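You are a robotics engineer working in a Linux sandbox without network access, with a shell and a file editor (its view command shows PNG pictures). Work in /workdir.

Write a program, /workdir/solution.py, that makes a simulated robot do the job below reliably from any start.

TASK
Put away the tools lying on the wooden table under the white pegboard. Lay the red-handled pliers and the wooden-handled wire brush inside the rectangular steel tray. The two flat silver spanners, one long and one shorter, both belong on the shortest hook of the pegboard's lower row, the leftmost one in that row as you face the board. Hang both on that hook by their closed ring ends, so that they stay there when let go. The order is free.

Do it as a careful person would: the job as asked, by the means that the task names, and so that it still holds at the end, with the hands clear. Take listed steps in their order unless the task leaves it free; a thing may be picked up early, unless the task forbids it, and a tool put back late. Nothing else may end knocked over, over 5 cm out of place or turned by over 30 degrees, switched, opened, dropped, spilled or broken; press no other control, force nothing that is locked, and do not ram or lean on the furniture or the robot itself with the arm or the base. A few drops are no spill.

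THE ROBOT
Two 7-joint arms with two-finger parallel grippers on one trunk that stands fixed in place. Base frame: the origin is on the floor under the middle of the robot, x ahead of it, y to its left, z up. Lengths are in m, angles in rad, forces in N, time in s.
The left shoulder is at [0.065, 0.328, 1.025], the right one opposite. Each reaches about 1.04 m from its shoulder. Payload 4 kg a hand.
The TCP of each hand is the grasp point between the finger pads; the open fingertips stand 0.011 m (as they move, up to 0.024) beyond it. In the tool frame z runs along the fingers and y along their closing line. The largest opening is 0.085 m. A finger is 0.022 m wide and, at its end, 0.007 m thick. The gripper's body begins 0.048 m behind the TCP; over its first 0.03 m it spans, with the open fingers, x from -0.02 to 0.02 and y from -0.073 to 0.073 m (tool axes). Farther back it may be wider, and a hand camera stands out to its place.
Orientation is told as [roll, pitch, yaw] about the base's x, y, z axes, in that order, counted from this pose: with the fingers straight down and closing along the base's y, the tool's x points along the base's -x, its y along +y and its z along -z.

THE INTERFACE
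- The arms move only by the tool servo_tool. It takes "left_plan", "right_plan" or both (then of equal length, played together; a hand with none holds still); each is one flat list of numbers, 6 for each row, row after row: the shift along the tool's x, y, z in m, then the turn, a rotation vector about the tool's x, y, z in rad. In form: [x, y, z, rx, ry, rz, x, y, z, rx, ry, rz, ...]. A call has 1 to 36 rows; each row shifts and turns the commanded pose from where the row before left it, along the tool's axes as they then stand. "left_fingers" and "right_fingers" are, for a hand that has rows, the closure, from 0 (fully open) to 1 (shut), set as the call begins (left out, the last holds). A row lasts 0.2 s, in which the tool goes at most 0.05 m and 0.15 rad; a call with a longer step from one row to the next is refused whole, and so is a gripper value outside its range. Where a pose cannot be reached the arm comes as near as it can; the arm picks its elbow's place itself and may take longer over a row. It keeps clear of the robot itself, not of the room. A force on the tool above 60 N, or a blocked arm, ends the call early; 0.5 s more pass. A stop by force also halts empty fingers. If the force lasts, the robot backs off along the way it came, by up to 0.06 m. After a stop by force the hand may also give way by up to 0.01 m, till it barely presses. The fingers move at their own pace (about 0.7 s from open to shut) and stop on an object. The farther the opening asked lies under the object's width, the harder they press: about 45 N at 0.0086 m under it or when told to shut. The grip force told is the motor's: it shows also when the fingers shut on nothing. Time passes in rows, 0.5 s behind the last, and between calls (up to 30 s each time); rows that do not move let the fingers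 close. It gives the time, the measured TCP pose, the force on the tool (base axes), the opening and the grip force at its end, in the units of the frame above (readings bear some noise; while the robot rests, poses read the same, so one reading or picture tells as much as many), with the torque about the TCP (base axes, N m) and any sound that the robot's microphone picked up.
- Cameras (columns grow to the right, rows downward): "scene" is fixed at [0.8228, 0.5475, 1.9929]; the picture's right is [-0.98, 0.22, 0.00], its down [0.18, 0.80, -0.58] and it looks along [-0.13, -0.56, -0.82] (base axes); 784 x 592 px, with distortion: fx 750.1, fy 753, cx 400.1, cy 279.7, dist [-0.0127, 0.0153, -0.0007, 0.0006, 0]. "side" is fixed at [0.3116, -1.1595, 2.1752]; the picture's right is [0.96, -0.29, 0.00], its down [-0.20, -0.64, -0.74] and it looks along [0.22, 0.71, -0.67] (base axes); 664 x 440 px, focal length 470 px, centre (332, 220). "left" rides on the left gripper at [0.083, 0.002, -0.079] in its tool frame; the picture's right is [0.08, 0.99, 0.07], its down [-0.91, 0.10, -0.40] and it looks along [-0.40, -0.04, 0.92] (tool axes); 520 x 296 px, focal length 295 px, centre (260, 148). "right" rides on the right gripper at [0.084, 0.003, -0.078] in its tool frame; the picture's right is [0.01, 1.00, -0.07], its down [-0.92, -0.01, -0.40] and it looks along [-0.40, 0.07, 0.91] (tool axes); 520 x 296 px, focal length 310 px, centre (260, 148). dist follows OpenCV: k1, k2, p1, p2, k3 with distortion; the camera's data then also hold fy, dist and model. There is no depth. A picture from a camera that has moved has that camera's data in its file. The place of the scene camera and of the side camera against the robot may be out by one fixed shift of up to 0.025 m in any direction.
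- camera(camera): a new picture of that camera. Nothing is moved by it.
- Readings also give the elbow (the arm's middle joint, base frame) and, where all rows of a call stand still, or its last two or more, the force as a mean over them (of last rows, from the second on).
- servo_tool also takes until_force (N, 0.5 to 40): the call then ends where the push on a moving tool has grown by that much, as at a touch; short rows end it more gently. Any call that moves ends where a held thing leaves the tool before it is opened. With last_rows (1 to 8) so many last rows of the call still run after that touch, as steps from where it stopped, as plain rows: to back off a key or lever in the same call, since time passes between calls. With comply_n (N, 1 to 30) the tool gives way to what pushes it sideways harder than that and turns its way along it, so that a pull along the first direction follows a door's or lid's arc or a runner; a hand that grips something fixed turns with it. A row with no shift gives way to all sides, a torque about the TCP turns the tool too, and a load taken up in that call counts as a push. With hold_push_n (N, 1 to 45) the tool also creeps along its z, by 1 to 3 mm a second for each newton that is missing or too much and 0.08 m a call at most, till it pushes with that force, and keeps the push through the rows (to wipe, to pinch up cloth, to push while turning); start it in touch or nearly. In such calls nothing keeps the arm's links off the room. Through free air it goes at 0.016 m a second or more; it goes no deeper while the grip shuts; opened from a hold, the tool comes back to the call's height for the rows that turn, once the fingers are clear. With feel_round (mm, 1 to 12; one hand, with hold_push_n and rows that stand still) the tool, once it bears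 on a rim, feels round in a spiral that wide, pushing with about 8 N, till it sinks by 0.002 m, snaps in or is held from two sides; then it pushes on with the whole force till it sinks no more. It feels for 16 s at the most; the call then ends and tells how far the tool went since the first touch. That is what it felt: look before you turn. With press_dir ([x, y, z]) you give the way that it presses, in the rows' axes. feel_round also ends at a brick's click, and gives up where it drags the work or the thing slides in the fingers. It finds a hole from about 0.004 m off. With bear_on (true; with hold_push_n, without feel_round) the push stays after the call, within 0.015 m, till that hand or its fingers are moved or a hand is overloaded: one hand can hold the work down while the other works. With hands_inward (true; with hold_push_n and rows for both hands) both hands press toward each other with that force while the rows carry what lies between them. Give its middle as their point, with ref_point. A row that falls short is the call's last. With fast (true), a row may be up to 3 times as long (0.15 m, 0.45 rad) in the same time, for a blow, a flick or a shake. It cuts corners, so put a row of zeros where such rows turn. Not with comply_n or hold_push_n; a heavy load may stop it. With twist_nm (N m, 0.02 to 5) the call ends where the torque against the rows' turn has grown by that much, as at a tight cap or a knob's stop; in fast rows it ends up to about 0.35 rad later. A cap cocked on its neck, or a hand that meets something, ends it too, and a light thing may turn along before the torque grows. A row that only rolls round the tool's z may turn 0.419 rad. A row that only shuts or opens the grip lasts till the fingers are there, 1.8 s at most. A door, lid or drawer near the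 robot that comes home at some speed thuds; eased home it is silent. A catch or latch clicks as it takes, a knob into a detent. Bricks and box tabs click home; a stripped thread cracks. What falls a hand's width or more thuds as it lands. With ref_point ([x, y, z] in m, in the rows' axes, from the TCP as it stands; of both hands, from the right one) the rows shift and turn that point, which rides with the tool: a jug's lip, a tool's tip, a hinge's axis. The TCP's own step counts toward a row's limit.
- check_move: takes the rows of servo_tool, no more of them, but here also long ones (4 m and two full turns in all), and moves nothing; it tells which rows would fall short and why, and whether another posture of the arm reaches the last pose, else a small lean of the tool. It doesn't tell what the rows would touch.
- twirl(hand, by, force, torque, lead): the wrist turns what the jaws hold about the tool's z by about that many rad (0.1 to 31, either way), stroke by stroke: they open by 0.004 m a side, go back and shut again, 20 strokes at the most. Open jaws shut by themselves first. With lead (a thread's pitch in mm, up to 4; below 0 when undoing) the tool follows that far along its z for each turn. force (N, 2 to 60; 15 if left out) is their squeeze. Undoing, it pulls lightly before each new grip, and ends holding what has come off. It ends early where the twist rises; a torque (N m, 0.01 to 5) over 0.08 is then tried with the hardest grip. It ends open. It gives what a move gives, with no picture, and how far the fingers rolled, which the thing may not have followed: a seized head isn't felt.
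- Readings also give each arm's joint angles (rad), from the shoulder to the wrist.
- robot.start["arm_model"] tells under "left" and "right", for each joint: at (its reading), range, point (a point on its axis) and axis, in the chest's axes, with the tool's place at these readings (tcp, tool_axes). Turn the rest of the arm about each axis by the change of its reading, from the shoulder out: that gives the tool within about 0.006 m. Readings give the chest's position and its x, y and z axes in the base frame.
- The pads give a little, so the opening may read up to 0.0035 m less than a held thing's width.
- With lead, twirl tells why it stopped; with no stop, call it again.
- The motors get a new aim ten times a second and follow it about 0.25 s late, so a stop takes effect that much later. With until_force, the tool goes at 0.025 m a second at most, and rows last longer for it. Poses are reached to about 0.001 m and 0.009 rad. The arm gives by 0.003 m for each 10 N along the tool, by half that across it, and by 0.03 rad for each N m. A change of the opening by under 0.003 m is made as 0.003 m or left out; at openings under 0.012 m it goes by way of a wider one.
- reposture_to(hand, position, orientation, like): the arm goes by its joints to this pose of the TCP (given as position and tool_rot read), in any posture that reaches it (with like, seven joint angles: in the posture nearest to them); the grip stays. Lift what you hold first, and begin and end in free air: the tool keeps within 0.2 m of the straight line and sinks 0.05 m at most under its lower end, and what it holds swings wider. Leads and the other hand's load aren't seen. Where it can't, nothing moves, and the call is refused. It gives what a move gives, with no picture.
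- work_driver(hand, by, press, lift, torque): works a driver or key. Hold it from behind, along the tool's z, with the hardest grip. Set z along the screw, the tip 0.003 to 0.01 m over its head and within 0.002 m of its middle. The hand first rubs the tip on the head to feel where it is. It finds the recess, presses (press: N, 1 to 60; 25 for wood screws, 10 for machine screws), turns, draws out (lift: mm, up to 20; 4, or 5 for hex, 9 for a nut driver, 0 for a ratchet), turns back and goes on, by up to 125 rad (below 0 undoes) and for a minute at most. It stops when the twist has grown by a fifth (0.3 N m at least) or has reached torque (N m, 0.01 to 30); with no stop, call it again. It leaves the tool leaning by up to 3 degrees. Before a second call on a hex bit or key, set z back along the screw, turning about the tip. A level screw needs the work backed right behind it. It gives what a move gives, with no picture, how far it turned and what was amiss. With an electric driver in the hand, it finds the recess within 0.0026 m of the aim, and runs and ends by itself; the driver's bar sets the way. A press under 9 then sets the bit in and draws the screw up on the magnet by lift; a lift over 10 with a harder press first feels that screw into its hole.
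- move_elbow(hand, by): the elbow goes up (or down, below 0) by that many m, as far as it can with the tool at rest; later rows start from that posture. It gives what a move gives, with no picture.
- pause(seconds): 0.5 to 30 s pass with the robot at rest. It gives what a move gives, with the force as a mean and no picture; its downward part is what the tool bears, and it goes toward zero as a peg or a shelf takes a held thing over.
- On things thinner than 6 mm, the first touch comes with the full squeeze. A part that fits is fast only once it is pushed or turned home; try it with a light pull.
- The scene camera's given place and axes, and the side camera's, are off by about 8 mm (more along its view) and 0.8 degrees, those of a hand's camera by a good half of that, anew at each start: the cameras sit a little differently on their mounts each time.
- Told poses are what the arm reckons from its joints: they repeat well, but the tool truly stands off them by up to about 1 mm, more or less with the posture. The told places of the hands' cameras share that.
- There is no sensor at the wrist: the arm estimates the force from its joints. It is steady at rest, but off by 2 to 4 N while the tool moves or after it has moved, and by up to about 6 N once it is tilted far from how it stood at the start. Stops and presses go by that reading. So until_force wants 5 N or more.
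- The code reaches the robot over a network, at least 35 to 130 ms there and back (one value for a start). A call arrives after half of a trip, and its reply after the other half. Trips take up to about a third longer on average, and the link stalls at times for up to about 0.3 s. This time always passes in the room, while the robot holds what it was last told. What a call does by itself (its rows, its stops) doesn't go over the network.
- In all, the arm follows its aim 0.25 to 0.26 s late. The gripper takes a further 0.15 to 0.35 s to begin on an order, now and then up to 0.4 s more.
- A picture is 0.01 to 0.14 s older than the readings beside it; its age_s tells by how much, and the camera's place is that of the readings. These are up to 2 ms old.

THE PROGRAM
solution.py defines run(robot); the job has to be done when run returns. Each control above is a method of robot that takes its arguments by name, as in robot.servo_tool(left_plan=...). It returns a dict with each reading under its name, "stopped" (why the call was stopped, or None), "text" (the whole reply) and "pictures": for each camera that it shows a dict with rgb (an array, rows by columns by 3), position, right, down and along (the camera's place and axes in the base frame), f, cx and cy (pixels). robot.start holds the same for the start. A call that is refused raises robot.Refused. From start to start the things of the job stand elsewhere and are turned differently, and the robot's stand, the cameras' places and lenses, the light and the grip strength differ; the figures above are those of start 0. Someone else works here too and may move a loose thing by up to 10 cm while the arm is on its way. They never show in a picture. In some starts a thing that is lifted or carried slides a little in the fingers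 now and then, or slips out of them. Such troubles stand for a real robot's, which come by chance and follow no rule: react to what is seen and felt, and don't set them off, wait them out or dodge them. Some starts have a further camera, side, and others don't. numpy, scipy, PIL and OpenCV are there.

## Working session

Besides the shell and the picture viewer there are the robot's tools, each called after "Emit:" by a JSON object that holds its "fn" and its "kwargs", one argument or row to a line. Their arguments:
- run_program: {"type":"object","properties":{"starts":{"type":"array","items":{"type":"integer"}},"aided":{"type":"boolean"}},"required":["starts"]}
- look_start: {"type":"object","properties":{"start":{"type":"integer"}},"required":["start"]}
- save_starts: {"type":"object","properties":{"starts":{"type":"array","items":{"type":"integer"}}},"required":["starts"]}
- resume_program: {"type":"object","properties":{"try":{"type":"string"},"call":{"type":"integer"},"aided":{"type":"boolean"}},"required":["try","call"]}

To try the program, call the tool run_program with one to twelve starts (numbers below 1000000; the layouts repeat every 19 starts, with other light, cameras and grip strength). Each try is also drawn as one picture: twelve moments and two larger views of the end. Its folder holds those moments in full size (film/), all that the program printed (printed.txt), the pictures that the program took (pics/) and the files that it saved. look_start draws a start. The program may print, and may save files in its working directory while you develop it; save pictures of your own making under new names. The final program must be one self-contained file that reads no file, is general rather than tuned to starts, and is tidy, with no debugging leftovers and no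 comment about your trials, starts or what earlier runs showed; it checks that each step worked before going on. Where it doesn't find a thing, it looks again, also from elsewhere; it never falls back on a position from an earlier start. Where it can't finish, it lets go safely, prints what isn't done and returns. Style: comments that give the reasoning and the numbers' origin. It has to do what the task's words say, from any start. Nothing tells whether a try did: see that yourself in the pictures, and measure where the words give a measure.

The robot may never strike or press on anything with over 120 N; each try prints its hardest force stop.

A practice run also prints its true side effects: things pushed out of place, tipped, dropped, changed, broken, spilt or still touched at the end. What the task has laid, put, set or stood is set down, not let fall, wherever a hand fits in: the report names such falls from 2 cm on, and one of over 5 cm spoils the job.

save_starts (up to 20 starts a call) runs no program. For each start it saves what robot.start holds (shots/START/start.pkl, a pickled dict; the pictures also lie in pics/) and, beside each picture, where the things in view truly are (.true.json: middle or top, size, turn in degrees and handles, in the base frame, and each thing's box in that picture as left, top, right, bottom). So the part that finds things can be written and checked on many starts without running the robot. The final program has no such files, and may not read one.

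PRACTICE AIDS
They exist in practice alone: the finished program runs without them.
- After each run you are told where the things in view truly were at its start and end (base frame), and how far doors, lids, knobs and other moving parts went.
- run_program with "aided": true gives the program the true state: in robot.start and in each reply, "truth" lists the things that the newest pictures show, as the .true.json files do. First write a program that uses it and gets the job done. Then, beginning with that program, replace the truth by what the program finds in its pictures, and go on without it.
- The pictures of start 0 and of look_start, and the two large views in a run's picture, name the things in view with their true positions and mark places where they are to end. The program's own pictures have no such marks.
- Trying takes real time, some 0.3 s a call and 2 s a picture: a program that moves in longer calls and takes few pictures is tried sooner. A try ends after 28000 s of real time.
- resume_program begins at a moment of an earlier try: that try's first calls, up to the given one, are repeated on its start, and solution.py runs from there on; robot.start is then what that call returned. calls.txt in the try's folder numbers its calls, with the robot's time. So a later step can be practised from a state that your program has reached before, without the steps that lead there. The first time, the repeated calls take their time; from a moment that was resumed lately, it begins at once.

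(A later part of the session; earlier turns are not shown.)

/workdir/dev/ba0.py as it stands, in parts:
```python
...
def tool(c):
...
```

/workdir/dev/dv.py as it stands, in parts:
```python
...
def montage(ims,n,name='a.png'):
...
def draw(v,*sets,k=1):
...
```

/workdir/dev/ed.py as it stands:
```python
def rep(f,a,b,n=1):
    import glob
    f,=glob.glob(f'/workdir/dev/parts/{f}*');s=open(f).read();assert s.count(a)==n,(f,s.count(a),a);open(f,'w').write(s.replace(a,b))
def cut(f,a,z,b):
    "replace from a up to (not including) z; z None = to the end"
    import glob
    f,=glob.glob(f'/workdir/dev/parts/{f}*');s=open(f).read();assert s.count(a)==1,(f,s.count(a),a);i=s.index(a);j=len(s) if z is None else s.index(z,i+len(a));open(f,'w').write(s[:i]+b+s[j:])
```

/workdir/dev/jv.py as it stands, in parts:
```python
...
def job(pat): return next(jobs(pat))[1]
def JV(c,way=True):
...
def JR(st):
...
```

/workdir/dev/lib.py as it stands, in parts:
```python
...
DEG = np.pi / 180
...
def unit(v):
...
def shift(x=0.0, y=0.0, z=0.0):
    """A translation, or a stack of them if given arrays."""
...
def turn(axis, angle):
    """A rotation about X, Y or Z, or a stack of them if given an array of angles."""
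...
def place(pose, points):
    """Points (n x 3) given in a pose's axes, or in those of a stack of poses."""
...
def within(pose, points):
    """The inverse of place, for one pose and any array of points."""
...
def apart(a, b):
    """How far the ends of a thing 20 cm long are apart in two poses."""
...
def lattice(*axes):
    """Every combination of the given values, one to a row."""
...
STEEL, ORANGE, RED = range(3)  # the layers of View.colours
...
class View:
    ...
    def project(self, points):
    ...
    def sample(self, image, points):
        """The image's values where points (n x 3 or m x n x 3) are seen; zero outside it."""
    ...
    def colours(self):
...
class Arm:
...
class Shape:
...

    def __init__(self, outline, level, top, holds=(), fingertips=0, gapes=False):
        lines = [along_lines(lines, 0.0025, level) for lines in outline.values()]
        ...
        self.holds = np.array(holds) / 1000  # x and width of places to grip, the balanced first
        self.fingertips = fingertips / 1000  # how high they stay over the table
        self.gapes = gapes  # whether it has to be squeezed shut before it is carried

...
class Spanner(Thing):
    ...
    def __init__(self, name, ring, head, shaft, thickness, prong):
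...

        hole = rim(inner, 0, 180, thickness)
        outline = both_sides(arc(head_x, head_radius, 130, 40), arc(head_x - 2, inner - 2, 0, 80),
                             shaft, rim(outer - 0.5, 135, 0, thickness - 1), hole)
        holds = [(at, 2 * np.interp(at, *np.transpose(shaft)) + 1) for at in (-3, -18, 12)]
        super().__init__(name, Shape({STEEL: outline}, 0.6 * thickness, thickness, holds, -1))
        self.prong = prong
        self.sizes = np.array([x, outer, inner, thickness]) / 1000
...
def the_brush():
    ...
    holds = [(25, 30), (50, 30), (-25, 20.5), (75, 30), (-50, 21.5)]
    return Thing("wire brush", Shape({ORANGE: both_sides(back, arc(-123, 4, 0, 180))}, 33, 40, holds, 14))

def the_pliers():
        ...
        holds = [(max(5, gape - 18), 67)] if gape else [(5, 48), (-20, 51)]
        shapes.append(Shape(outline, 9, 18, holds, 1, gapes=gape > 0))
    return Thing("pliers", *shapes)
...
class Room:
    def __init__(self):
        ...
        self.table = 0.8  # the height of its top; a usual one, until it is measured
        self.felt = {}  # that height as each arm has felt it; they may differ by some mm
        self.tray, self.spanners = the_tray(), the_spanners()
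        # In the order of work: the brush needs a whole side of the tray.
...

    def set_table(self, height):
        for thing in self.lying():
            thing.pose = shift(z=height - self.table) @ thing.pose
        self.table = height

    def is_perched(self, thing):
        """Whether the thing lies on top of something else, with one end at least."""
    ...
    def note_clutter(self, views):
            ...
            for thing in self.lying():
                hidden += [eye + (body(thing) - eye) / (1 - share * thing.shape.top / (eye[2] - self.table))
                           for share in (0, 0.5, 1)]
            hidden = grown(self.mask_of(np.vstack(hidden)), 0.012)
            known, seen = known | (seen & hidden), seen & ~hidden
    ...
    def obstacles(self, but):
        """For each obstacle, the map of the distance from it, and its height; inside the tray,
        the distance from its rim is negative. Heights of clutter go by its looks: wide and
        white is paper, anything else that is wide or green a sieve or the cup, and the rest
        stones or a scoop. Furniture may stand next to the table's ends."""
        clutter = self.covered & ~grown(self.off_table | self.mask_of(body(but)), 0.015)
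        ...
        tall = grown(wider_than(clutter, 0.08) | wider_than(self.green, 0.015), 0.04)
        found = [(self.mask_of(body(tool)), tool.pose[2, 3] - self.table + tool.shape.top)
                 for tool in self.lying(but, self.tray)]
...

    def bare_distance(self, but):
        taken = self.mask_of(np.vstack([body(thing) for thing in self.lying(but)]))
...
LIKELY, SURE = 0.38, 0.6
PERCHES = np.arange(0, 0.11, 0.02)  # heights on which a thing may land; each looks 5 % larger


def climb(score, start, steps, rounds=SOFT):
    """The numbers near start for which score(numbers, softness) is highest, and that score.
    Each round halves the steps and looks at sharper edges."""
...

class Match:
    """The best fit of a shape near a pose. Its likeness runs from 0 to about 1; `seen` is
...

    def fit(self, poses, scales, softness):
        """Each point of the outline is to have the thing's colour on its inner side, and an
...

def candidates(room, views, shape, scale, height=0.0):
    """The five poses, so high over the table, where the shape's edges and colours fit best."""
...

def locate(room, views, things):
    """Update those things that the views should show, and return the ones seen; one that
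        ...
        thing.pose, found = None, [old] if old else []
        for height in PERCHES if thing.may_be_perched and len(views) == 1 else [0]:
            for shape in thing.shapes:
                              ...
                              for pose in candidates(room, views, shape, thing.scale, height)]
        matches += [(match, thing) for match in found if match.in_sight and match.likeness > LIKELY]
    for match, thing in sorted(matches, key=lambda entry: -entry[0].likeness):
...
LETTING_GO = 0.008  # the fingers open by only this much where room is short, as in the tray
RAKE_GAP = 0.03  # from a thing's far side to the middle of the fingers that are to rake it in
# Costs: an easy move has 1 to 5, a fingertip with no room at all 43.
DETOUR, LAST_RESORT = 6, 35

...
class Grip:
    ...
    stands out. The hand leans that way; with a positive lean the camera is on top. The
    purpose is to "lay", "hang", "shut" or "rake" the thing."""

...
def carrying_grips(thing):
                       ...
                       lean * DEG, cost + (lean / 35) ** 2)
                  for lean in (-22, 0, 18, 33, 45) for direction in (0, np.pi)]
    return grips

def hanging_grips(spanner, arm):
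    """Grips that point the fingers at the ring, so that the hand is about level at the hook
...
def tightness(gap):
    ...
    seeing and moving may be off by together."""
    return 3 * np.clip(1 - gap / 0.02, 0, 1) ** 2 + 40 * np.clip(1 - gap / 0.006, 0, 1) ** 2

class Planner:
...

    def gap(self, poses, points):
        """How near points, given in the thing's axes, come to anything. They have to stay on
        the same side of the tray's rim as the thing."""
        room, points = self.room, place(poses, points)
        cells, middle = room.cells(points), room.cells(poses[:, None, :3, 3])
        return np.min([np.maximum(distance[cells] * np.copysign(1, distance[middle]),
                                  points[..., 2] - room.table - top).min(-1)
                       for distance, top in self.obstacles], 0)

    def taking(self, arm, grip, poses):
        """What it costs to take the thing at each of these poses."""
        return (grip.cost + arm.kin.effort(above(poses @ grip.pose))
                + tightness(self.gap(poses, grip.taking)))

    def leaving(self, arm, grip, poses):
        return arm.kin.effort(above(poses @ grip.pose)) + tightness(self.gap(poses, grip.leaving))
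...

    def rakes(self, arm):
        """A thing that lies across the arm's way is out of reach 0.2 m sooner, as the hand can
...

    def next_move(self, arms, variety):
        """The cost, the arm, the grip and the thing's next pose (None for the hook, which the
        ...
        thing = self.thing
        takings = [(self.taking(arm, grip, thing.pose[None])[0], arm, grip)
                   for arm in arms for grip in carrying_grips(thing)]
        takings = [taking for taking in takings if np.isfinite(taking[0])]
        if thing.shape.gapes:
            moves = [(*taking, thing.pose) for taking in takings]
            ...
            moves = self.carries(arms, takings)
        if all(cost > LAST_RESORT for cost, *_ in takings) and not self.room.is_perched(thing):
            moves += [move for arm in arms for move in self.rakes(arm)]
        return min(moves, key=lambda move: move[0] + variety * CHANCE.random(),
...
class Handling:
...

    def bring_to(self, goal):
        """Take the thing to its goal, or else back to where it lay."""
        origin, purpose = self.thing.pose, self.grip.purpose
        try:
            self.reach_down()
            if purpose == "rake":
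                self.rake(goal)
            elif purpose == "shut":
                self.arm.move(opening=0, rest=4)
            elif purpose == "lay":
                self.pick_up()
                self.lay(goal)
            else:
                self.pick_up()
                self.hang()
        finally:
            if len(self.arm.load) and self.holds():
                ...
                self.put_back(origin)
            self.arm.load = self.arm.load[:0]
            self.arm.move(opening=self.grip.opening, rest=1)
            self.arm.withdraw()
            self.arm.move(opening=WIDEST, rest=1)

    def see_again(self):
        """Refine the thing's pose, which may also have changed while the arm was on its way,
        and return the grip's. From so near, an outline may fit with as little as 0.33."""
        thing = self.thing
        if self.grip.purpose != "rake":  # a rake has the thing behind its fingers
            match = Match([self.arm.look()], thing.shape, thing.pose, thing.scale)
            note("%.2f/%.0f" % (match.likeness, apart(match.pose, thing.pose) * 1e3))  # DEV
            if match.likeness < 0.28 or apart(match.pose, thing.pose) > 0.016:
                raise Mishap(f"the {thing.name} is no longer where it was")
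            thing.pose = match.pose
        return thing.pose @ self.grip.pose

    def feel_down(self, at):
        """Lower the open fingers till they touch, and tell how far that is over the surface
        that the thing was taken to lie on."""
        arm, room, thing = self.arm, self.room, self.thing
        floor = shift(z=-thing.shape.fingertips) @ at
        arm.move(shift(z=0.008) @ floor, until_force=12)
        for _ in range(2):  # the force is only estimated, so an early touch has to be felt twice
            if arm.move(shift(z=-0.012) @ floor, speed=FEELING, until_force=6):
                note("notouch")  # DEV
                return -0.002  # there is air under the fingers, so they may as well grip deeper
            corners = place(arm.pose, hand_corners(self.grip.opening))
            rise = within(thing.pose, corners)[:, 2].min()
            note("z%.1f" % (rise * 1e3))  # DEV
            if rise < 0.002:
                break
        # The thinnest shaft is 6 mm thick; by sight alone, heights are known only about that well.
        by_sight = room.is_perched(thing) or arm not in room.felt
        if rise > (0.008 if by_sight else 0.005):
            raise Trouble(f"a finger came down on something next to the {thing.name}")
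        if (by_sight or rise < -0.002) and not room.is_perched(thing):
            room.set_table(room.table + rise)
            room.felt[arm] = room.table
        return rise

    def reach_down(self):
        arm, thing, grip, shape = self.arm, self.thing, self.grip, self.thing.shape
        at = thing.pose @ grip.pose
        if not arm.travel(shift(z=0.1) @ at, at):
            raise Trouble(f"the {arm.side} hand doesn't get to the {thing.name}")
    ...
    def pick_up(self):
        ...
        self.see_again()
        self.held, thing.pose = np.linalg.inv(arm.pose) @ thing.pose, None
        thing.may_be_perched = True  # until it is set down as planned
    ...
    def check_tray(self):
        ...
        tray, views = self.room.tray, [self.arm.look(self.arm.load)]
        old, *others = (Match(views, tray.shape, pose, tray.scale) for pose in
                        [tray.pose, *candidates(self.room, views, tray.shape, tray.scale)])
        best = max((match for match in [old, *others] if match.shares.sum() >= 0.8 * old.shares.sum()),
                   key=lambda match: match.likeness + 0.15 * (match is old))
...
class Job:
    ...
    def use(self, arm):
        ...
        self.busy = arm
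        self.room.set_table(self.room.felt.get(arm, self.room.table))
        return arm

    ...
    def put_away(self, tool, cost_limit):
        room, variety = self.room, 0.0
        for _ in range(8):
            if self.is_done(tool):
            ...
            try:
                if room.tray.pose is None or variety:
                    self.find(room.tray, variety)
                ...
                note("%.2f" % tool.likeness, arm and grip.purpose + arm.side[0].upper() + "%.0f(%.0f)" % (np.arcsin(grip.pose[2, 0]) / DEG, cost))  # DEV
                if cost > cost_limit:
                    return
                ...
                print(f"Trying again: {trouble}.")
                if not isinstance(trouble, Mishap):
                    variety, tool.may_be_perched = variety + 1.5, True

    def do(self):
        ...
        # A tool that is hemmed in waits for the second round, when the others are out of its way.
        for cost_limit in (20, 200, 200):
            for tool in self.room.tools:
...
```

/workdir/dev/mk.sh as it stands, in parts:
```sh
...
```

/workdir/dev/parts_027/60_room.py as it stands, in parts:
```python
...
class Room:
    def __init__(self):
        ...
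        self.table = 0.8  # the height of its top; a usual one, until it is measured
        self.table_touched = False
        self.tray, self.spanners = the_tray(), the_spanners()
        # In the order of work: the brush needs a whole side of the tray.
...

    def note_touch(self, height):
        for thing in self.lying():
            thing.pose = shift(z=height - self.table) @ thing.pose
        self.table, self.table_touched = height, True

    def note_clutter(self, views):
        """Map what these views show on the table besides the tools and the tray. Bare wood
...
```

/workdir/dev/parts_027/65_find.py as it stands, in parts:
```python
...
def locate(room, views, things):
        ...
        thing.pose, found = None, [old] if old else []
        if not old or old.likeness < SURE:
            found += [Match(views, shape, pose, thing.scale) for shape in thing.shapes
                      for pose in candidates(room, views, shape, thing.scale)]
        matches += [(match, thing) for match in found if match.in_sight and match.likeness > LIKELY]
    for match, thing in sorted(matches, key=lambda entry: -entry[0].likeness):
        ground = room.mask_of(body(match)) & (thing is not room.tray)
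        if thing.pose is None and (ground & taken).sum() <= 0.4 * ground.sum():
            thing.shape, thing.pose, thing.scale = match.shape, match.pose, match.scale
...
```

View /workdir/dev/a.png

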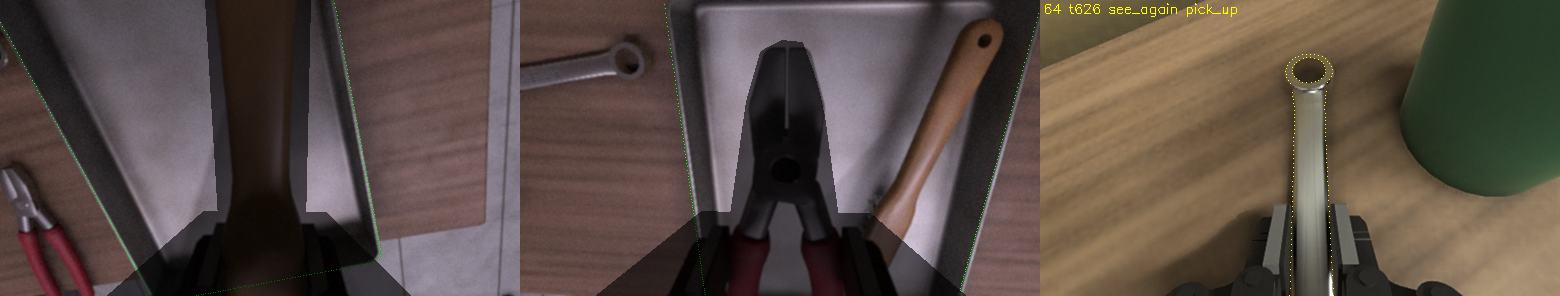

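```bash
cd /workdir/dev; cp -r parts parts_028; cat > p11.py <<'E'
from ed import *
# --- things
rep('50','holds=(), fingertips=0, gapes=False','holds=(), ends=(), fingertips=0, gapes=False')
rep('50','''        self.fingertips = fingertips''','''        self.ends = np.array(ends) / 1000  # x, y and width of further places to drag it by
        self.fingertips = fingertips''')
rep('50','''        holds = [(at, 2 * np.interp(at, *np.transpose(shaft)) + 1) for at in (-3, -18, 12)]
        super().__init__(name, Shape({STEEL: outline}, 0.6 * thickness, thickness, holds, -1))
''','''        holds = [(at, width(at)) for at in (-3, -18, 12)]
        ends = [(at, 0, width(at)) for at in (-0.6 * x, 0.65 * x)]
        ends += [(head_x, 0, 2 * head_radius), (x, 0, 2 * outer)]
        super().__init__(name, Shape({STEEL: outline}, 0.6 * thickness, thickness, holds, ends, -1))
''')
rep('50','''        hole = rim(inner''','''        def width(at):
            return 2 * np.interp(at, *np.transpose(shaft)) + 1

        hole = rim(inner''')
rep('50','''    return Thing("wire brush", Shape({ORANGE: both_sides(back, arc(-123, 4, 0, 180))}, 33, 40, holds, 14))''','''    outline = {ORANGE: both_sides(back, arc(-123, 4, 0, 180))}
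    return Thing("wire brush", Shape(outline, 33, 40, holds, [(105, 0, 30), (-95, 0, 24)], 14))''')
rep('50','''        shapes.append(Shape(outline, 9, 18, holds, 1, gapes=gape > 0))''','''        x, y = hinged([-50, 20], -gape / 2)
        ends = [(50, 0, 25 + gape / 6), (x, y, 13), (x, -y, 13)]
        shapes.append(Shape(outline, 9, 18, holds, ends, 1, gapes=gape > 0))''')
# --- room
rep('60','''        self.felt = {}  # that height as each arm has felt it; they may differ by some mm
''','''        self.table_touched = False
''')
rep('60','def set_table(self, height):','def note_touch(self, height):')
rep('60','''        self.table = height

''','''        self.table, self.table_touched = height, True

''')
rep('60','''                hidden += [eye + (body(thing) - eye) / (1 - share * thing.shape.top / (eye[2] - self.table))
                           for share in (0, 0.5, 1)]
''','''                for share in (0, 0.5, 1):
                    rays = body(thing) + (share * thing.shape.top - thing.shape.level) * Z - eye
                    hidden.append(eye + rays * (self.table - eye[2]) / rays[:, 2:])
''')
rep('60','''        """For each obstacle, the map of the distance from it, and its height; inside the tray,
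        the distance from its rim is negative. Heights of clutter go by its looks: wide and
        white is paper, anything else that is wide or green a sieve or the cup, and the rest
        stones or a scoop. Furniture may stand next to the table's ends."""''','''        """For the tray and then each other obstacle, the map of the distance from it, negative
        inside, and its height. Heights of clutter go by its looks: wide and white is paper,
        anything else that is wide or green a sieve or the cup, and the rest stones or a scoop.
        Furniture may stand next to the table's ends."""''')
cut('60','        found = [(self.mask_of(body(tool))','    def bare_distance','''        found = [(self.mask_of(body(thing)), thing.pose[2, 3] - self.table + thing.shape.top)
                 for thing in self.lying(but)]
        found += [(clutter, 0.035), (clutter & tall, 0.12), (self.beside_table, 1.0)]
        return [(distance_from(mask) - distance_from(~mask), top) for mask, top in found if mask.any()]

''')
rep('90','''        self.room.set_table(self.room.felt.get(arm, self.room.table))
''','')
# --- plan
rep('70','''"lay", "hang", "shut" or "rake" the thing''','''"lay", "hang", "shut", "drag" or "rake" the thing''')
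rep('70','''    return 3 * np.clip(1 - gap / 0.02, 0, 1) ** 2 + 40 * np.clip(1 - gap / 0.006, 0, 1) ** 2''','''    return (3 * np.clip(1 - gap / 0.02, 0, 1) ** 2 + 40 * np.clip(1 - gap / 0.006, 0, 1) ** 2
            - 1000 * np.minimum(gap, 0))''')
cut('70','    def gap(self','    def taking','''    def gap(self, poses, points):
        """How near points, given in the thing's axes, come to anything. They have to stay on
        the same side of the tray's rim as the thing."""
        room, points = self.room, place(poses, points)
        cells, heights = room.cells(points), points[..., 2] - room.table
        (tray, rim), *others = self.obstacles
        gaps = np.maximum(tray[cells] * np.sign(tray[room.cells(poses[..., None, :3, 3])]), heights - rim)
        for distance, top in others:
            gaps = np.minimum(gaps, np.maximum(distance[cells], heights - top))
        return gaps.min(-1)

''')
rep('70','def hanging_grips','''def dragging_grips(thing):
    """While the table bears a thing, any end will do to hold it. One that lies across the
    arm's way is out of reach 0.2 m sooner, as the hand can only lean along it; spread fingers
    set down behind it can still rake it nearer."""
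    grips = [Grip(thing, "drag", (x, y, direction), width, lean * DEG, (lean / 35) ** 2)
             for x, y, width in thing.shape.ends for lean in LEANS for direction in (0, np.pi)]
    x, width = thing.shape.holds[0]
    for side, lean in lattice([-1, 1], LEANS[2:]):
        behind = (x, side * (width / 2 + RAKE_GAP + PAD), side * np.pi / 2)
        grips.append(Grip(thing, "rake", behind, 0.05, lean * DEG, 10))
    return grips


def hanging_grips''')
rep('70','for lean in (-22, 0, 18, 33, 45) for','for lean in LEANS for')
cut('70','RAKE_GAP = 0.03','# Costs','''RAKE_GAP = 0.02  # from a thing's far side to the fingers that are to rake it in
LEANS = (-22, 0, 18, 33, 45)  # beyond these, the camera or the plug box comes near the table
''')
rep('70','DETOUR, LAST_RESORT = 6, 35','DETOUR, HEMMED_IN = 6, 20')
cut('70','    def rakes','    def next_move','''    def drags(self, arms):
        """Moves that slide the thing to where it can be taken at its point of balance."""
        room, thing, here = self.room, self.thing, self.thing.pose[None]
        angle, way = lattice(np.arange(0, 360, 30) * DEG, [0.02, 0.04, 0.08, 0.12]).T
        slides = way * np.array([np.cos(angle), np.sin(angle)])
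        paths = here @ shift(*np.multiply.outer(slides, np.linspace(0.1, 1, 10)))
        # On its way the thing may come as near to others as it is now.
        allowed = max(0, 0.008 - self.gap(here, thing.footprint)[0])
        costs = HEMMED_IN + 10 * way + tightness(self.gap(paths, thing.footprint) + allowed).max(1)
        costs[room.off_table[room.cells(paths[:, -1, :3, 3] - 0.03 * room.board[:3, 0])]] = np.inf
        costs += np.min([self.taking(arm, grip, paths[:, -1])
                         for arm in arms for grip in carrying_grips(thing)], 0)
        moves = []
        for cost, arm, grip in self.takings(arms, dragging_grips(thing))[:12]:
            total = cost + costs + self.leaving(arm, grip, np.vstack(paths)).reshape(-1, 10).max(1)
            if grip.purpose == "rake":
                total[np.sin(angle) * np.sign(grip.pose[1, 3]) > -0.99] = np.inf
            moves.append((total.min(), arm, grip, paths[total.argmin(), -1]))
        return moves

''')
rep('70','''    def leaving(self''','''    def takings(self, arms, grips):
        """The ways to take the thing where it lies, the cheapest first."""
        found = [(self.taking(arm, grip, self.thing.pose[None])[0], arm, grip)
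                 for arm in arms for grip in grips]
        return sorted((way for way in found if np.isfinite(way[0])), key=lambda way: way[0])

    def leaving(self''')
cut('70','''        takings = [(self.taking(arm, grip, thing.pose[None])[0], arm, grip)
                   for arm in arms for grip in carrying''','        if thing.shape.gapes','''        takings = self.takings(arms, carrying_grips(thing))
''')
rep('70','cost > LAST_RESORT for','cost > HEMMED_IN for')
rep('70','moves += [move for arm in arms for move in self.rakes(arm)]','moves += self.drags(arms)')
# --- handle
rep('80','''            if purpose == "rake":
                self.rake(goal)
''','''            if purpose == "rake":
                self.slide(way + RAKE_GAP * unit(way))
            elif purpose == "drag":
                self.close()
                self.slide(way)
''')
rep('80','''        try:
            self.reach_down()
''','''        try:
            self.reach_down()
''')
cut('80','    def bring_to','        finally:','''    def bring_to(self, goal):
        """Take the thing to its goal, or else back to where it lay."""
        origin, purpose = self.thing.pose, self.grip.purpose
        try:
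            self.reach_down()
            if purpose == "lay":
                self.pick_up()
                self.lay(goal)
            elif purpose == "hang":
                self.pick_up()
                self.hang()
            elif purpose == "shut":
                self.arm.move(opening=0, rest=4)
            else:
                self.slide((goal - origin)[:3, 3])
''')
cut('80','            self.arm.load = self.arm.load[:0]\n            self.arm.move(opening=self.grip.opening','            self.arm.withdraw()','''            self.arm.load = self.arm.load[:0]
            self.arm.move(opening=self.grip.opening, rest=1)
''')
cut('80','    def see_again','        self.held, thing.pose =','''    def see_again(self):
        """Refine the thing's pose, and tell whether it is still there. From so near, a thing
        may fit its outline with as little as 0.24; the place that it has left has up to 0.12."""
        thing = self.thing
        match = Match([self.arm.look()], thing.shape, thing.pose, thing.scale)
        note("%.2f/%.0f" % (match.likeness, apart(match.pose, thing.pose) * 1e3))  # DEV
        if match.shares.sum() < 0.3:  # it is behind the fingers
            return True
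        if match.likeness < 0.18 or apart(match.pose, thing.pose) > 0.016:
            return False
        if match.likeness > 0.3:
            thing.pose = match.pose
        return True

    def feel_down(self, at):
        """Lower the open fingers till they touch, and tell how far that is over the surface
        that the thing was taken to lie on."""
        arm, room, thing = self.arm, self.room, self.thing
        floor = shift(z=-thing.shape.fingertips) @ at
        arm.move(shift(z=0.008) @ floor, until_force=12)
        for _ in range(2):  # the force is only estimated, so an early touch has to be felt twice
            if arm.move(shift(z=-0.012) @ floor, speed=FEELING, until_force=6):
                note("notouch")  # DEV
                return -0.002  # there is air under the fingers, so they may as well grip deeper
            rise = within(thing.pose, place(arm.pose, hand_corners(self.grip.opening)))[:, 2].min()
            note("z%.1f" % (rise * 1e3))  # DEV
            if rise < 0.002:
                break
        # The thinnest shaft is 6 mm thick; by sight alone, heights are known only about that well.
        by_sight = room.is_perched(thing) or not room.table_touched
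        if rise > max(0.005, 0.4 * thing.shape.top) + 0.003 * by_sight:
            raise Trouble(f"a finger came down on something next to the {thing.name}")
        if (by_sight or rise < -0.002) and not room.is_perched(thing):
            room.note_touch(room.table + rise)
        return rise

    def reach_down(self):
        arm, thing, grip, shape = self.arm, self.thing, self.grip, self.thing.shape

        def aim_anew():
            if not self.see_again():
                raise Mishap(f"the {thing.name} is no longer where it was")
            return thing.pose @ grip.pose

        at = thing.pose @ grip.pose
        if not arm.travel(shift(z=0.1) @ at, at):
            raise Trouble(f"the {arm.side} hand doesn't get to the {thing.name}")
        just_above = shift(z=shape.top - shape.fingertips + 0.012) @ aim_anew()
        if not arm.move(just_above, opening=grip.opening, until_force=12):
            raise Trouble(f"something is in the way to the {thing.name}")
        at = aim_anew()
        if shape.fingertips < 0.008:
            arm.move(shift(z=self.feel_down(at)) @ at, speed=0.03)
            return
        # For a tall thing sight is good enough, and lower down the brush's bristles splay out.
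        arm.move(at, until_force=12)
        if not arm.is_at(at):
            raise Trouble(f"a finger came down on something next to the {thing.name}")

    def close(self):
        self.arm.move(opening=0, rest=4)
        note("w%.1f" % (self.arm.read("width") * 1e3))  # DEV
        if abs(self.arm.read("width") - self.grip.width) > 0.005:
            raise Trouble(f"the fingers didn't close on the {self.thing.name} as planned")

    def slide(self, way):
        arm, thing = self.arm, self.thing
        if self.grip.purpose == "drag":
            self.close()
        start, slack = shift(z=0.002) @ arm.aim, RAKE_GAP * (self.grip.purpose == "rake")
        arm.move(start, speed=0.03)
        arm.move(shift(*way + slack * unit(way)) @ start, until_force=12)
        note("slid %.0f/%.0f" % (np.linalg.norm((arm.pose - start)[:3, 3]) * 1e3, np.linalg.norm(way) * 1e3))  # DEV
        thing.pose = shift(*way) @ thing.pose
        self.let_go(shift(z=0.06) @ arm.aim)

    def pick_up(self):
        arm, thing, shape = self.arm, self.thing, self.thing.shape
        self.close()
        self.see_again()
''')
rep('80','''        old, *others = (Match(views, tray.shape, pose, tray.scale) for pose in
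                        [tray.pose, *candidates(self.room, views, tray.shape, tray.scale)])
''','''        old = Match(views, tray.shape, tray.pose, tray.scale)
        poses = candidates(self.room, views, tray.shape, tray.scale) if old.likeness < SURE else []
        others = [Match(views, tray.shape, pose, tray.scale) for pose in poses]
''')
# --- job
rep('90','''        room, variety = self.room, 0.0
''','''        room, variety, failures = self.room, 0.0, 0
''')
rep('90','if room.tray.pose is None or variety:','if room.tray.pose is None or failures:')
rep('90','                if cost > cost_limit:','                if cost * (1 + failures) > cost_limit:  # a tight move isn\'t forced again and again')
rep('90','''                if not isinstance(trouble, Mishap):
                    variety, tool.may_be_perched = variety + 1.5, True
''','''                variety += 0.4
                if not isinstance(trouble, Mishap):
                    variety, failures, tool.may_be_perched = variety + 1, failures + 1, True
''')
rep('90','for cost_limit in (20, 200, 200):','for cost_limit in (HEMMED_IN, 100, 150):')
E
python p11.py; sh mk.sh; sed -n '/^def pose_in_space/,/^def table_height/p' parts/65_find.py | head -5
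```

```text
def pose_in_space(views, thing):
    """The pose of a thing that may lie raised and tilted, and its likeness. Its two ends are
    moved along the first view's lines of sight till it fits the second view too."""
    first, both = (Match(some, thing.shape, thing.pose, thing.scale) for some in (views[:1], views))
    eye, level = views[0].pose[:3, 3], thing.shape.level
```

```bash
cd /workdir/dev; cat > p12.py <<'E'
from ed import *
cut('65','class Match:','    def fit(self','''class Template:
    """A shape as it would show in some views near a pose; `seen` is the share in sight of
    whichever of its parts is hidden most."""

    def __init__(self, views, shape, pose, scale):
        sights = np.array([view.sample(view.clear, place(pose, shape.points * scale))
                           for view in views])
        weights = sights / np.maximum(sights.sum(0), 1)
        self.shape = shape
        self.views = [(view, weight) for view, weight in zip(views, weights) if weight.any()]
        self.shares = shape.parts @ weights.sum(0) + 1e-6
        self.seen = self.shares.min()

''')
rep('65','def candidates(','''class Match(Template):
    """The best fit of a shape in the plane of a pose. Its likeness runs from 0 to about 1."""

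    def __init__(self, views, shape, pose, scale):
        super().__init__(views, shape, pose, scale)

        def score(numbers, softness):
            x, y, angle, size = numbers
            fit = self.fit(pose @ shift(x, y) @ turn(Z, angle), size, softness)
            # A shaft without its ends doesn't show where along it the thing lies.
            return fit - 25 * (size - scale) ** 2 - 600 * (1 - self.seen) * x**2

        # The size shows only when both ends do.
        (x, y, angle, self.scale), _ = climb(score, [0, 0, 0, scale],
                                             [0.002, 0.002, 0.02, 0.016 * (self.seen > 0.6)])
        self.pose = pose @ shift(x, y) @ turn(Z, angle)
        self.likeness, = self.fit(self.pose[None], self.scale, 1.5)
        self.in_sight = self.seen > (0.25 if self.likeness > SURE else 0.6)


def pose_in_space(views, shape, pose, scale, tries):
    """The best pose of a shape that may lie raised and tilted, and its likeness. Each try
    moves its two ends along the first view's lines of sight to two heights, which leaves its
    axis where it is in that picture, and slides it along this axis."""
    template, eye = Template(views, shape, pose, scale), views[0].pose[:3, 3]
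    sights = place(pose, lattice([-0.1, 0.1], [0], [shape.level])) - eye

    def moved(back, front, x, y, angle):
        a, b = (eye + np.multiply.outer(height + shape.level - eye[2], sight / sight[2])
                for height, sight in zip((back, front), sights))
        dx, dy, dz = unit(b - a).T
        return (shift(*(a + b).T / 2) @ turn(Z, np.arctan2(dy, dx) + angle)
                @ turn(Y, -np.arcsin(dz)) @ shift(x, y, -shape.level))

    def score(numbers, softness):
        return template.fit(moved(*numbers), scale, softness)

    tries = np.pad(tries, [(0, 0), (0, 2)])
    best, _ = climb(score, tries[score(tries.T, 3).argmax()], [0.004, 0.004, 0.002, 0.002, 0.02])
    return moved(*best), score(best[:, None], 1.5)[0]


def candidates(''')
cut('65','def pose_in_space(views, thing)','def table_height','')
rep('65','def locate(','''def perches(room, view, thing):
    """The best poses for a thing that lies on others, or leans on them. Its straight middle
    fits at about the right height even if it is taken as level, or the wrong way round."""
    heights = room.table + np.arange(0, ABOVE_CLUTTER, 0.025)
    tries = lattice(heights, heights, np.arange(-0.04, 0.041, 0.005))
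    found = [pose_in_space([view], thing.shape, pose @ turn(Z, angle), thing.scale, tries)
             for height in (0.02, 0.06, 0.1) for angle in (0, np.pi)
             for pose in candidates(room, [view], thing.shape, thing.scale, height)[:3]]
    return [pose for pose, _ in sorted(found, key=lambda entry: -entry[1])[:6]]


def locate(''')
cut('65','        for height in PERCHES','        matches +=','''        if not old or old.likeness < SURE:
            found += [Match(views, shape, pose, thing.scale) for shape in thing.shapes
                      for pose in candidates(room, views, shape, thing.scale)]
        if thing.may_be_perched and len(views) == 1 and max(match.likeness for match in found) < SURE:
            found += [Match(views, thing.shape, pose, thing.scale)
                      for pose in perches(room, *views, thing)]
''')
cut('65','PERCHES = ','\ndef climb','\n')
E
python p12.py; sh mk.sh; cat > t48.py <<'E'
from jv import *
ims=[]
for s,t0,P in (('028_start18',773,[.611,.426,.819]),('028_start22',641,[.705,.282,.829]),('028_start24',812,[.568,.535,.823]),('028_start28',427,[.718,.253,.834]),('028_start33',713,[.88,.228,.857]),('027_start18',440,[.742,.345,.863])):
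    J=job(s);n=0
    for i,c in enumerate(J['views']):
        if c['t']>t0 and ('look_over' in c['tag'] or c['tag']=='look find'):
            v=JV(c);p=v.project(np.array([P]))[0]
            if not(80<p[0]<440 and 40<p[1]<220): continue
            room=JR(c);th=room.by['long spanner'];th.may_be_perched=True;th.pose=None;th.scales_seen=[th.scale]*3;t=time.time()
            seen=locate(room,[v],[room.tray,*[x for x in room.tools if x not in room.hung]])
            print(s,i,'%.0fs'%(time.time()-t),*(('%.2f'%th.likeness,((place(th.pose,[[0,0,.007]])[0]-P)*1e3).round(),((place(th.pose,[-.1*X,.1*X])[:,2]-room.table)*1e3).round()) if th in seen else ['-']))
            n+=1
            if n==1: ims.append(draw(v,*[place(x.pose,x.outline) for x in seen]))
            if n==3: break
montage(ims,3)
E
python t48.py
```

```text
028_start18 62 20s -
028_start18 64 19s -
028_start18 65 20s -
028_start22 64 13s -
028_start22 66 23s -
028_start22 71 13s -
028_start24 70 11s 0.45 [-2. -2. -5.] [ 9. 99.]
028_start24 72 14s -
028_start24 135 11s 0.43 [-2. -2. -6.] [ 8. 97.]
028_start28 47 13s 0.48 [ 0. -1. -7.] [10. 97.]
028_start28 50 14s 0.45 [  3.  -2. -17.] [ 4. 83.]
028_start28 59 13s 0.45 [-0. -0. -4.] [15. 98.]
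028_start33 76 11s -
028_start33 92 12s -
028_start33 101 11s -
027_start18 40 11s 0.45 [ 1. -1. -4.] [ 98. 100.]
027_start18 44 11s -
027_start18 62 12s 0.45 [ 1. -1. -2.] [102. 100.]
```

```bash
cd /workdir/dev; cat > t49.py <<'E'
from jv import *
ims=[];D=[]
for s,I,P,yaw,pitch in (('028_start18',(62,64,65),[.611,.426,.819],-1,28),('028_start22',(64,66,71),[.705,.282,.829],4,33),('028_start24',(70,72,135),[.568,.535,.823],47,28),('028_start28',(47,50),[.718,.253,.834],51,28),('028_start33',(76,92,101),[.88,.228,.857],4,-10),('027_start18',(40,44),[.742,.345,.863],-28,0)):
    J=job(s)
    for i in I: D.append((s,i,J['views'][i],shift(*P)@turn(Z,yaw*DEG)@turn(Y,-pitch*DEG)@shift(z=-.007)))
pickle.dump(D,open('perchdata.pkl','wb'))
for s,i,c,T in D:
    v=JV(c);room=JR(c);th=room.by['long spanner'];m=Match([v],th.shape,T,1.0)
    a,b=v.project(place(m.pose,[-.1*X,.1*X]));u=unit(b-a);o=[]
    for h in (0.02,.06,.1):
        for k,p in enumerate(candidates(room,[v],th.shape,1.,h)):
            q=v.project(place(p,[-.1*X,.1*X]))-(a+b)/2;lat=np.abs(q@[u[1],-u[0]]).max()
            if lat<12: o.append('%.2f#%d:%.0f,%.0f'%(h,k,lat,q.mean(0)@u/np.linalg.norm(b-a)*200))
    print(s,i,'%.2f seen %.2f sc %.3f'%(m.likeness,m.seen,m.scale),*o)
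    if i in(62,64,76): 
        x,y=np.int32((a+b)/2);x0=max(0,x-70)*2;ims+=[draw(v,place(m.pose,th.outline),k=2)[:480,x0:x0+280],cv2.resize(v.colours[...,0]*255,None,fx=2,fy=2)[:480,x0:x0+280]]
montage(ims[2:],6)
E
python t49.py
```

```text
028_start18 62 0.28 seen 1.00 sc 1.012 0.02#0:0,-19 0.02#1:0,-8 0.02#2:0,35 0.02#4:1,44 0.06#0:0,-16 0.06#1:0,22 0.06#2:7,-28 0.06#4:0,72 0.10#0:0,5 0.10#1:5,57 0.10#2:0,-43 0.10#3:5,2
028_start18 64 0.29 seen 1.00 sc 1.012 0.02#0:0,-15 0.02#1:0,-4 0.02#2:2,35 0.02#4:6,38 0.06#0:0,-25 0.06#1:0,-16 0.06#2:0,24 0.10#0:0,4 0.10#1:0,-40 0.10#4:5,4
028_start18 65 0.39 seen 0.23 sc 1.000 0.02#0:2,-2 0.02#1:3,5 0.02#2:3,-39 0.06#0:2,-2 0.06#1:2,-47 0.06#2:2,-2 0.10#0:4,-19 0.10#3:3,-16
028_start22 64 0.37 seen 1.00 sc 1.018 0.02#0:1,-2 0.02#1:1,3 0.02#2:1,44 0.02#3:10,36 0.06#0:1,-8 0.06#1:1,33 0.06#2:4,-3 0.10#0:1,-23 0.10#1:1,20
028_start22 66 0.37 seen 0.00 sc 1.000 0.02#0:1,-13 0.02#1:1,-11 0.02#4:2,-50 0.06#0:1,-19 0.06#1:1,-22 0.06#3:1,21 0.06#4:1,-65 0.10#0:1,-38 0.10#1:7,-94 0.10#2:1,15 0.10#3:1,-29 0.10#4:1,10
028_start22 71 0.32 seen 0.05 sc 1.000 0.02#0:2,-25 0.02#1:1,0 0.02#2:4,-104 0.02#3:2,-64 0.02#4:1,38 0.06#0:2,-10 0.06#1:2,-7 0.06#2:4,-91 0.06#3:3,-38 0.10#0:5,-70 0.10#1:2,14 0.10#2:2,-22 0.10#3:9,-67
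028_start24 70 0.44 seen 1.00 sc 1.012 0.02#0:3,-19 0.02#1:3,-14 0.02#2:3,41 0.02#3:2,29 0.02#4:12,67 0.06#0:3,-29 0.06#1:3,-23 0.06#2:2,30 0.10#0:4,-44 0.10#1:12,49 0.10#2:3,48 0.10#4:4,-10
028_start24 72 0.32 seen 0.00 sc 1.000 0.02#0:5,-53 0.02#1:3,-13 0.02#2:3,-8 0.02#3:5,28 0.06#0:4,-68 0.06#1:4,-6 0.06#2:5,2 0.06#4:4,-38 0.10#0:2,-79 0.10#1:5,22 0.10#2:4,-36 0.10#4:2,-123
028_start24 135 0.43 seen 1.00 sc 1.012 0.02#0:3,-20 0.02#1:3,-14 0.02#2:2,40 0.02#3:2,29 0.02#4:12,66 0.06#0:3,-33 0.06#1:3,-23 0.06#2:2,30 0.06#3:2,20 0.10#0:4,-45 0.10#1:12,48 0.10#2:3,48
028_start28 47 0.48 seen 1.00 sc 1.004 0.02#0:1,-1 0.02#1:2,16 0.02#4:2,61 0.06#0:1,-2 0.06#1:2,7 0.10#0:2,25 0.10#1:1,8
028_start28 50 0.44 seen 0.83 sc 1.004 0.02#0:1,-3 0.02#1:1,0 0.06#0:1,19 0.06#1:1,1 0.10#0:7,-29 0.10#1:1,11
028_start33 76 0.12 seen 0.90 sc 0.982 0.02#2:11,-6
028_start33 92 0.17 seen 0.80 sc 0.976 0.02#2:11,-3
028_start33 101 0.16 seen 0.92 sc 0.972 0.02#2:12,-5 0.06#1:11,7 0.10#3:2,15
027_start18 40 0.45 seen 1.00 sc 0.998 0.02#0:1,25 0.02#2:2,23 0.02#4:1,-13 0.06#0:2,14 0.06#1:1,16 0.10#0:2,4 0.10#2:4,9 0.10#3:1,-85
027_start18 44 0.45 seen 0.46 sc 1.000 0.02#0:1,-3 0.02#1:1,25 0.06#0:1,7 0.06#2:1,17 0.06#4:1,-60 0.10#0:1,1 0.10#2:1,6 0.10#4:9,-32
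```

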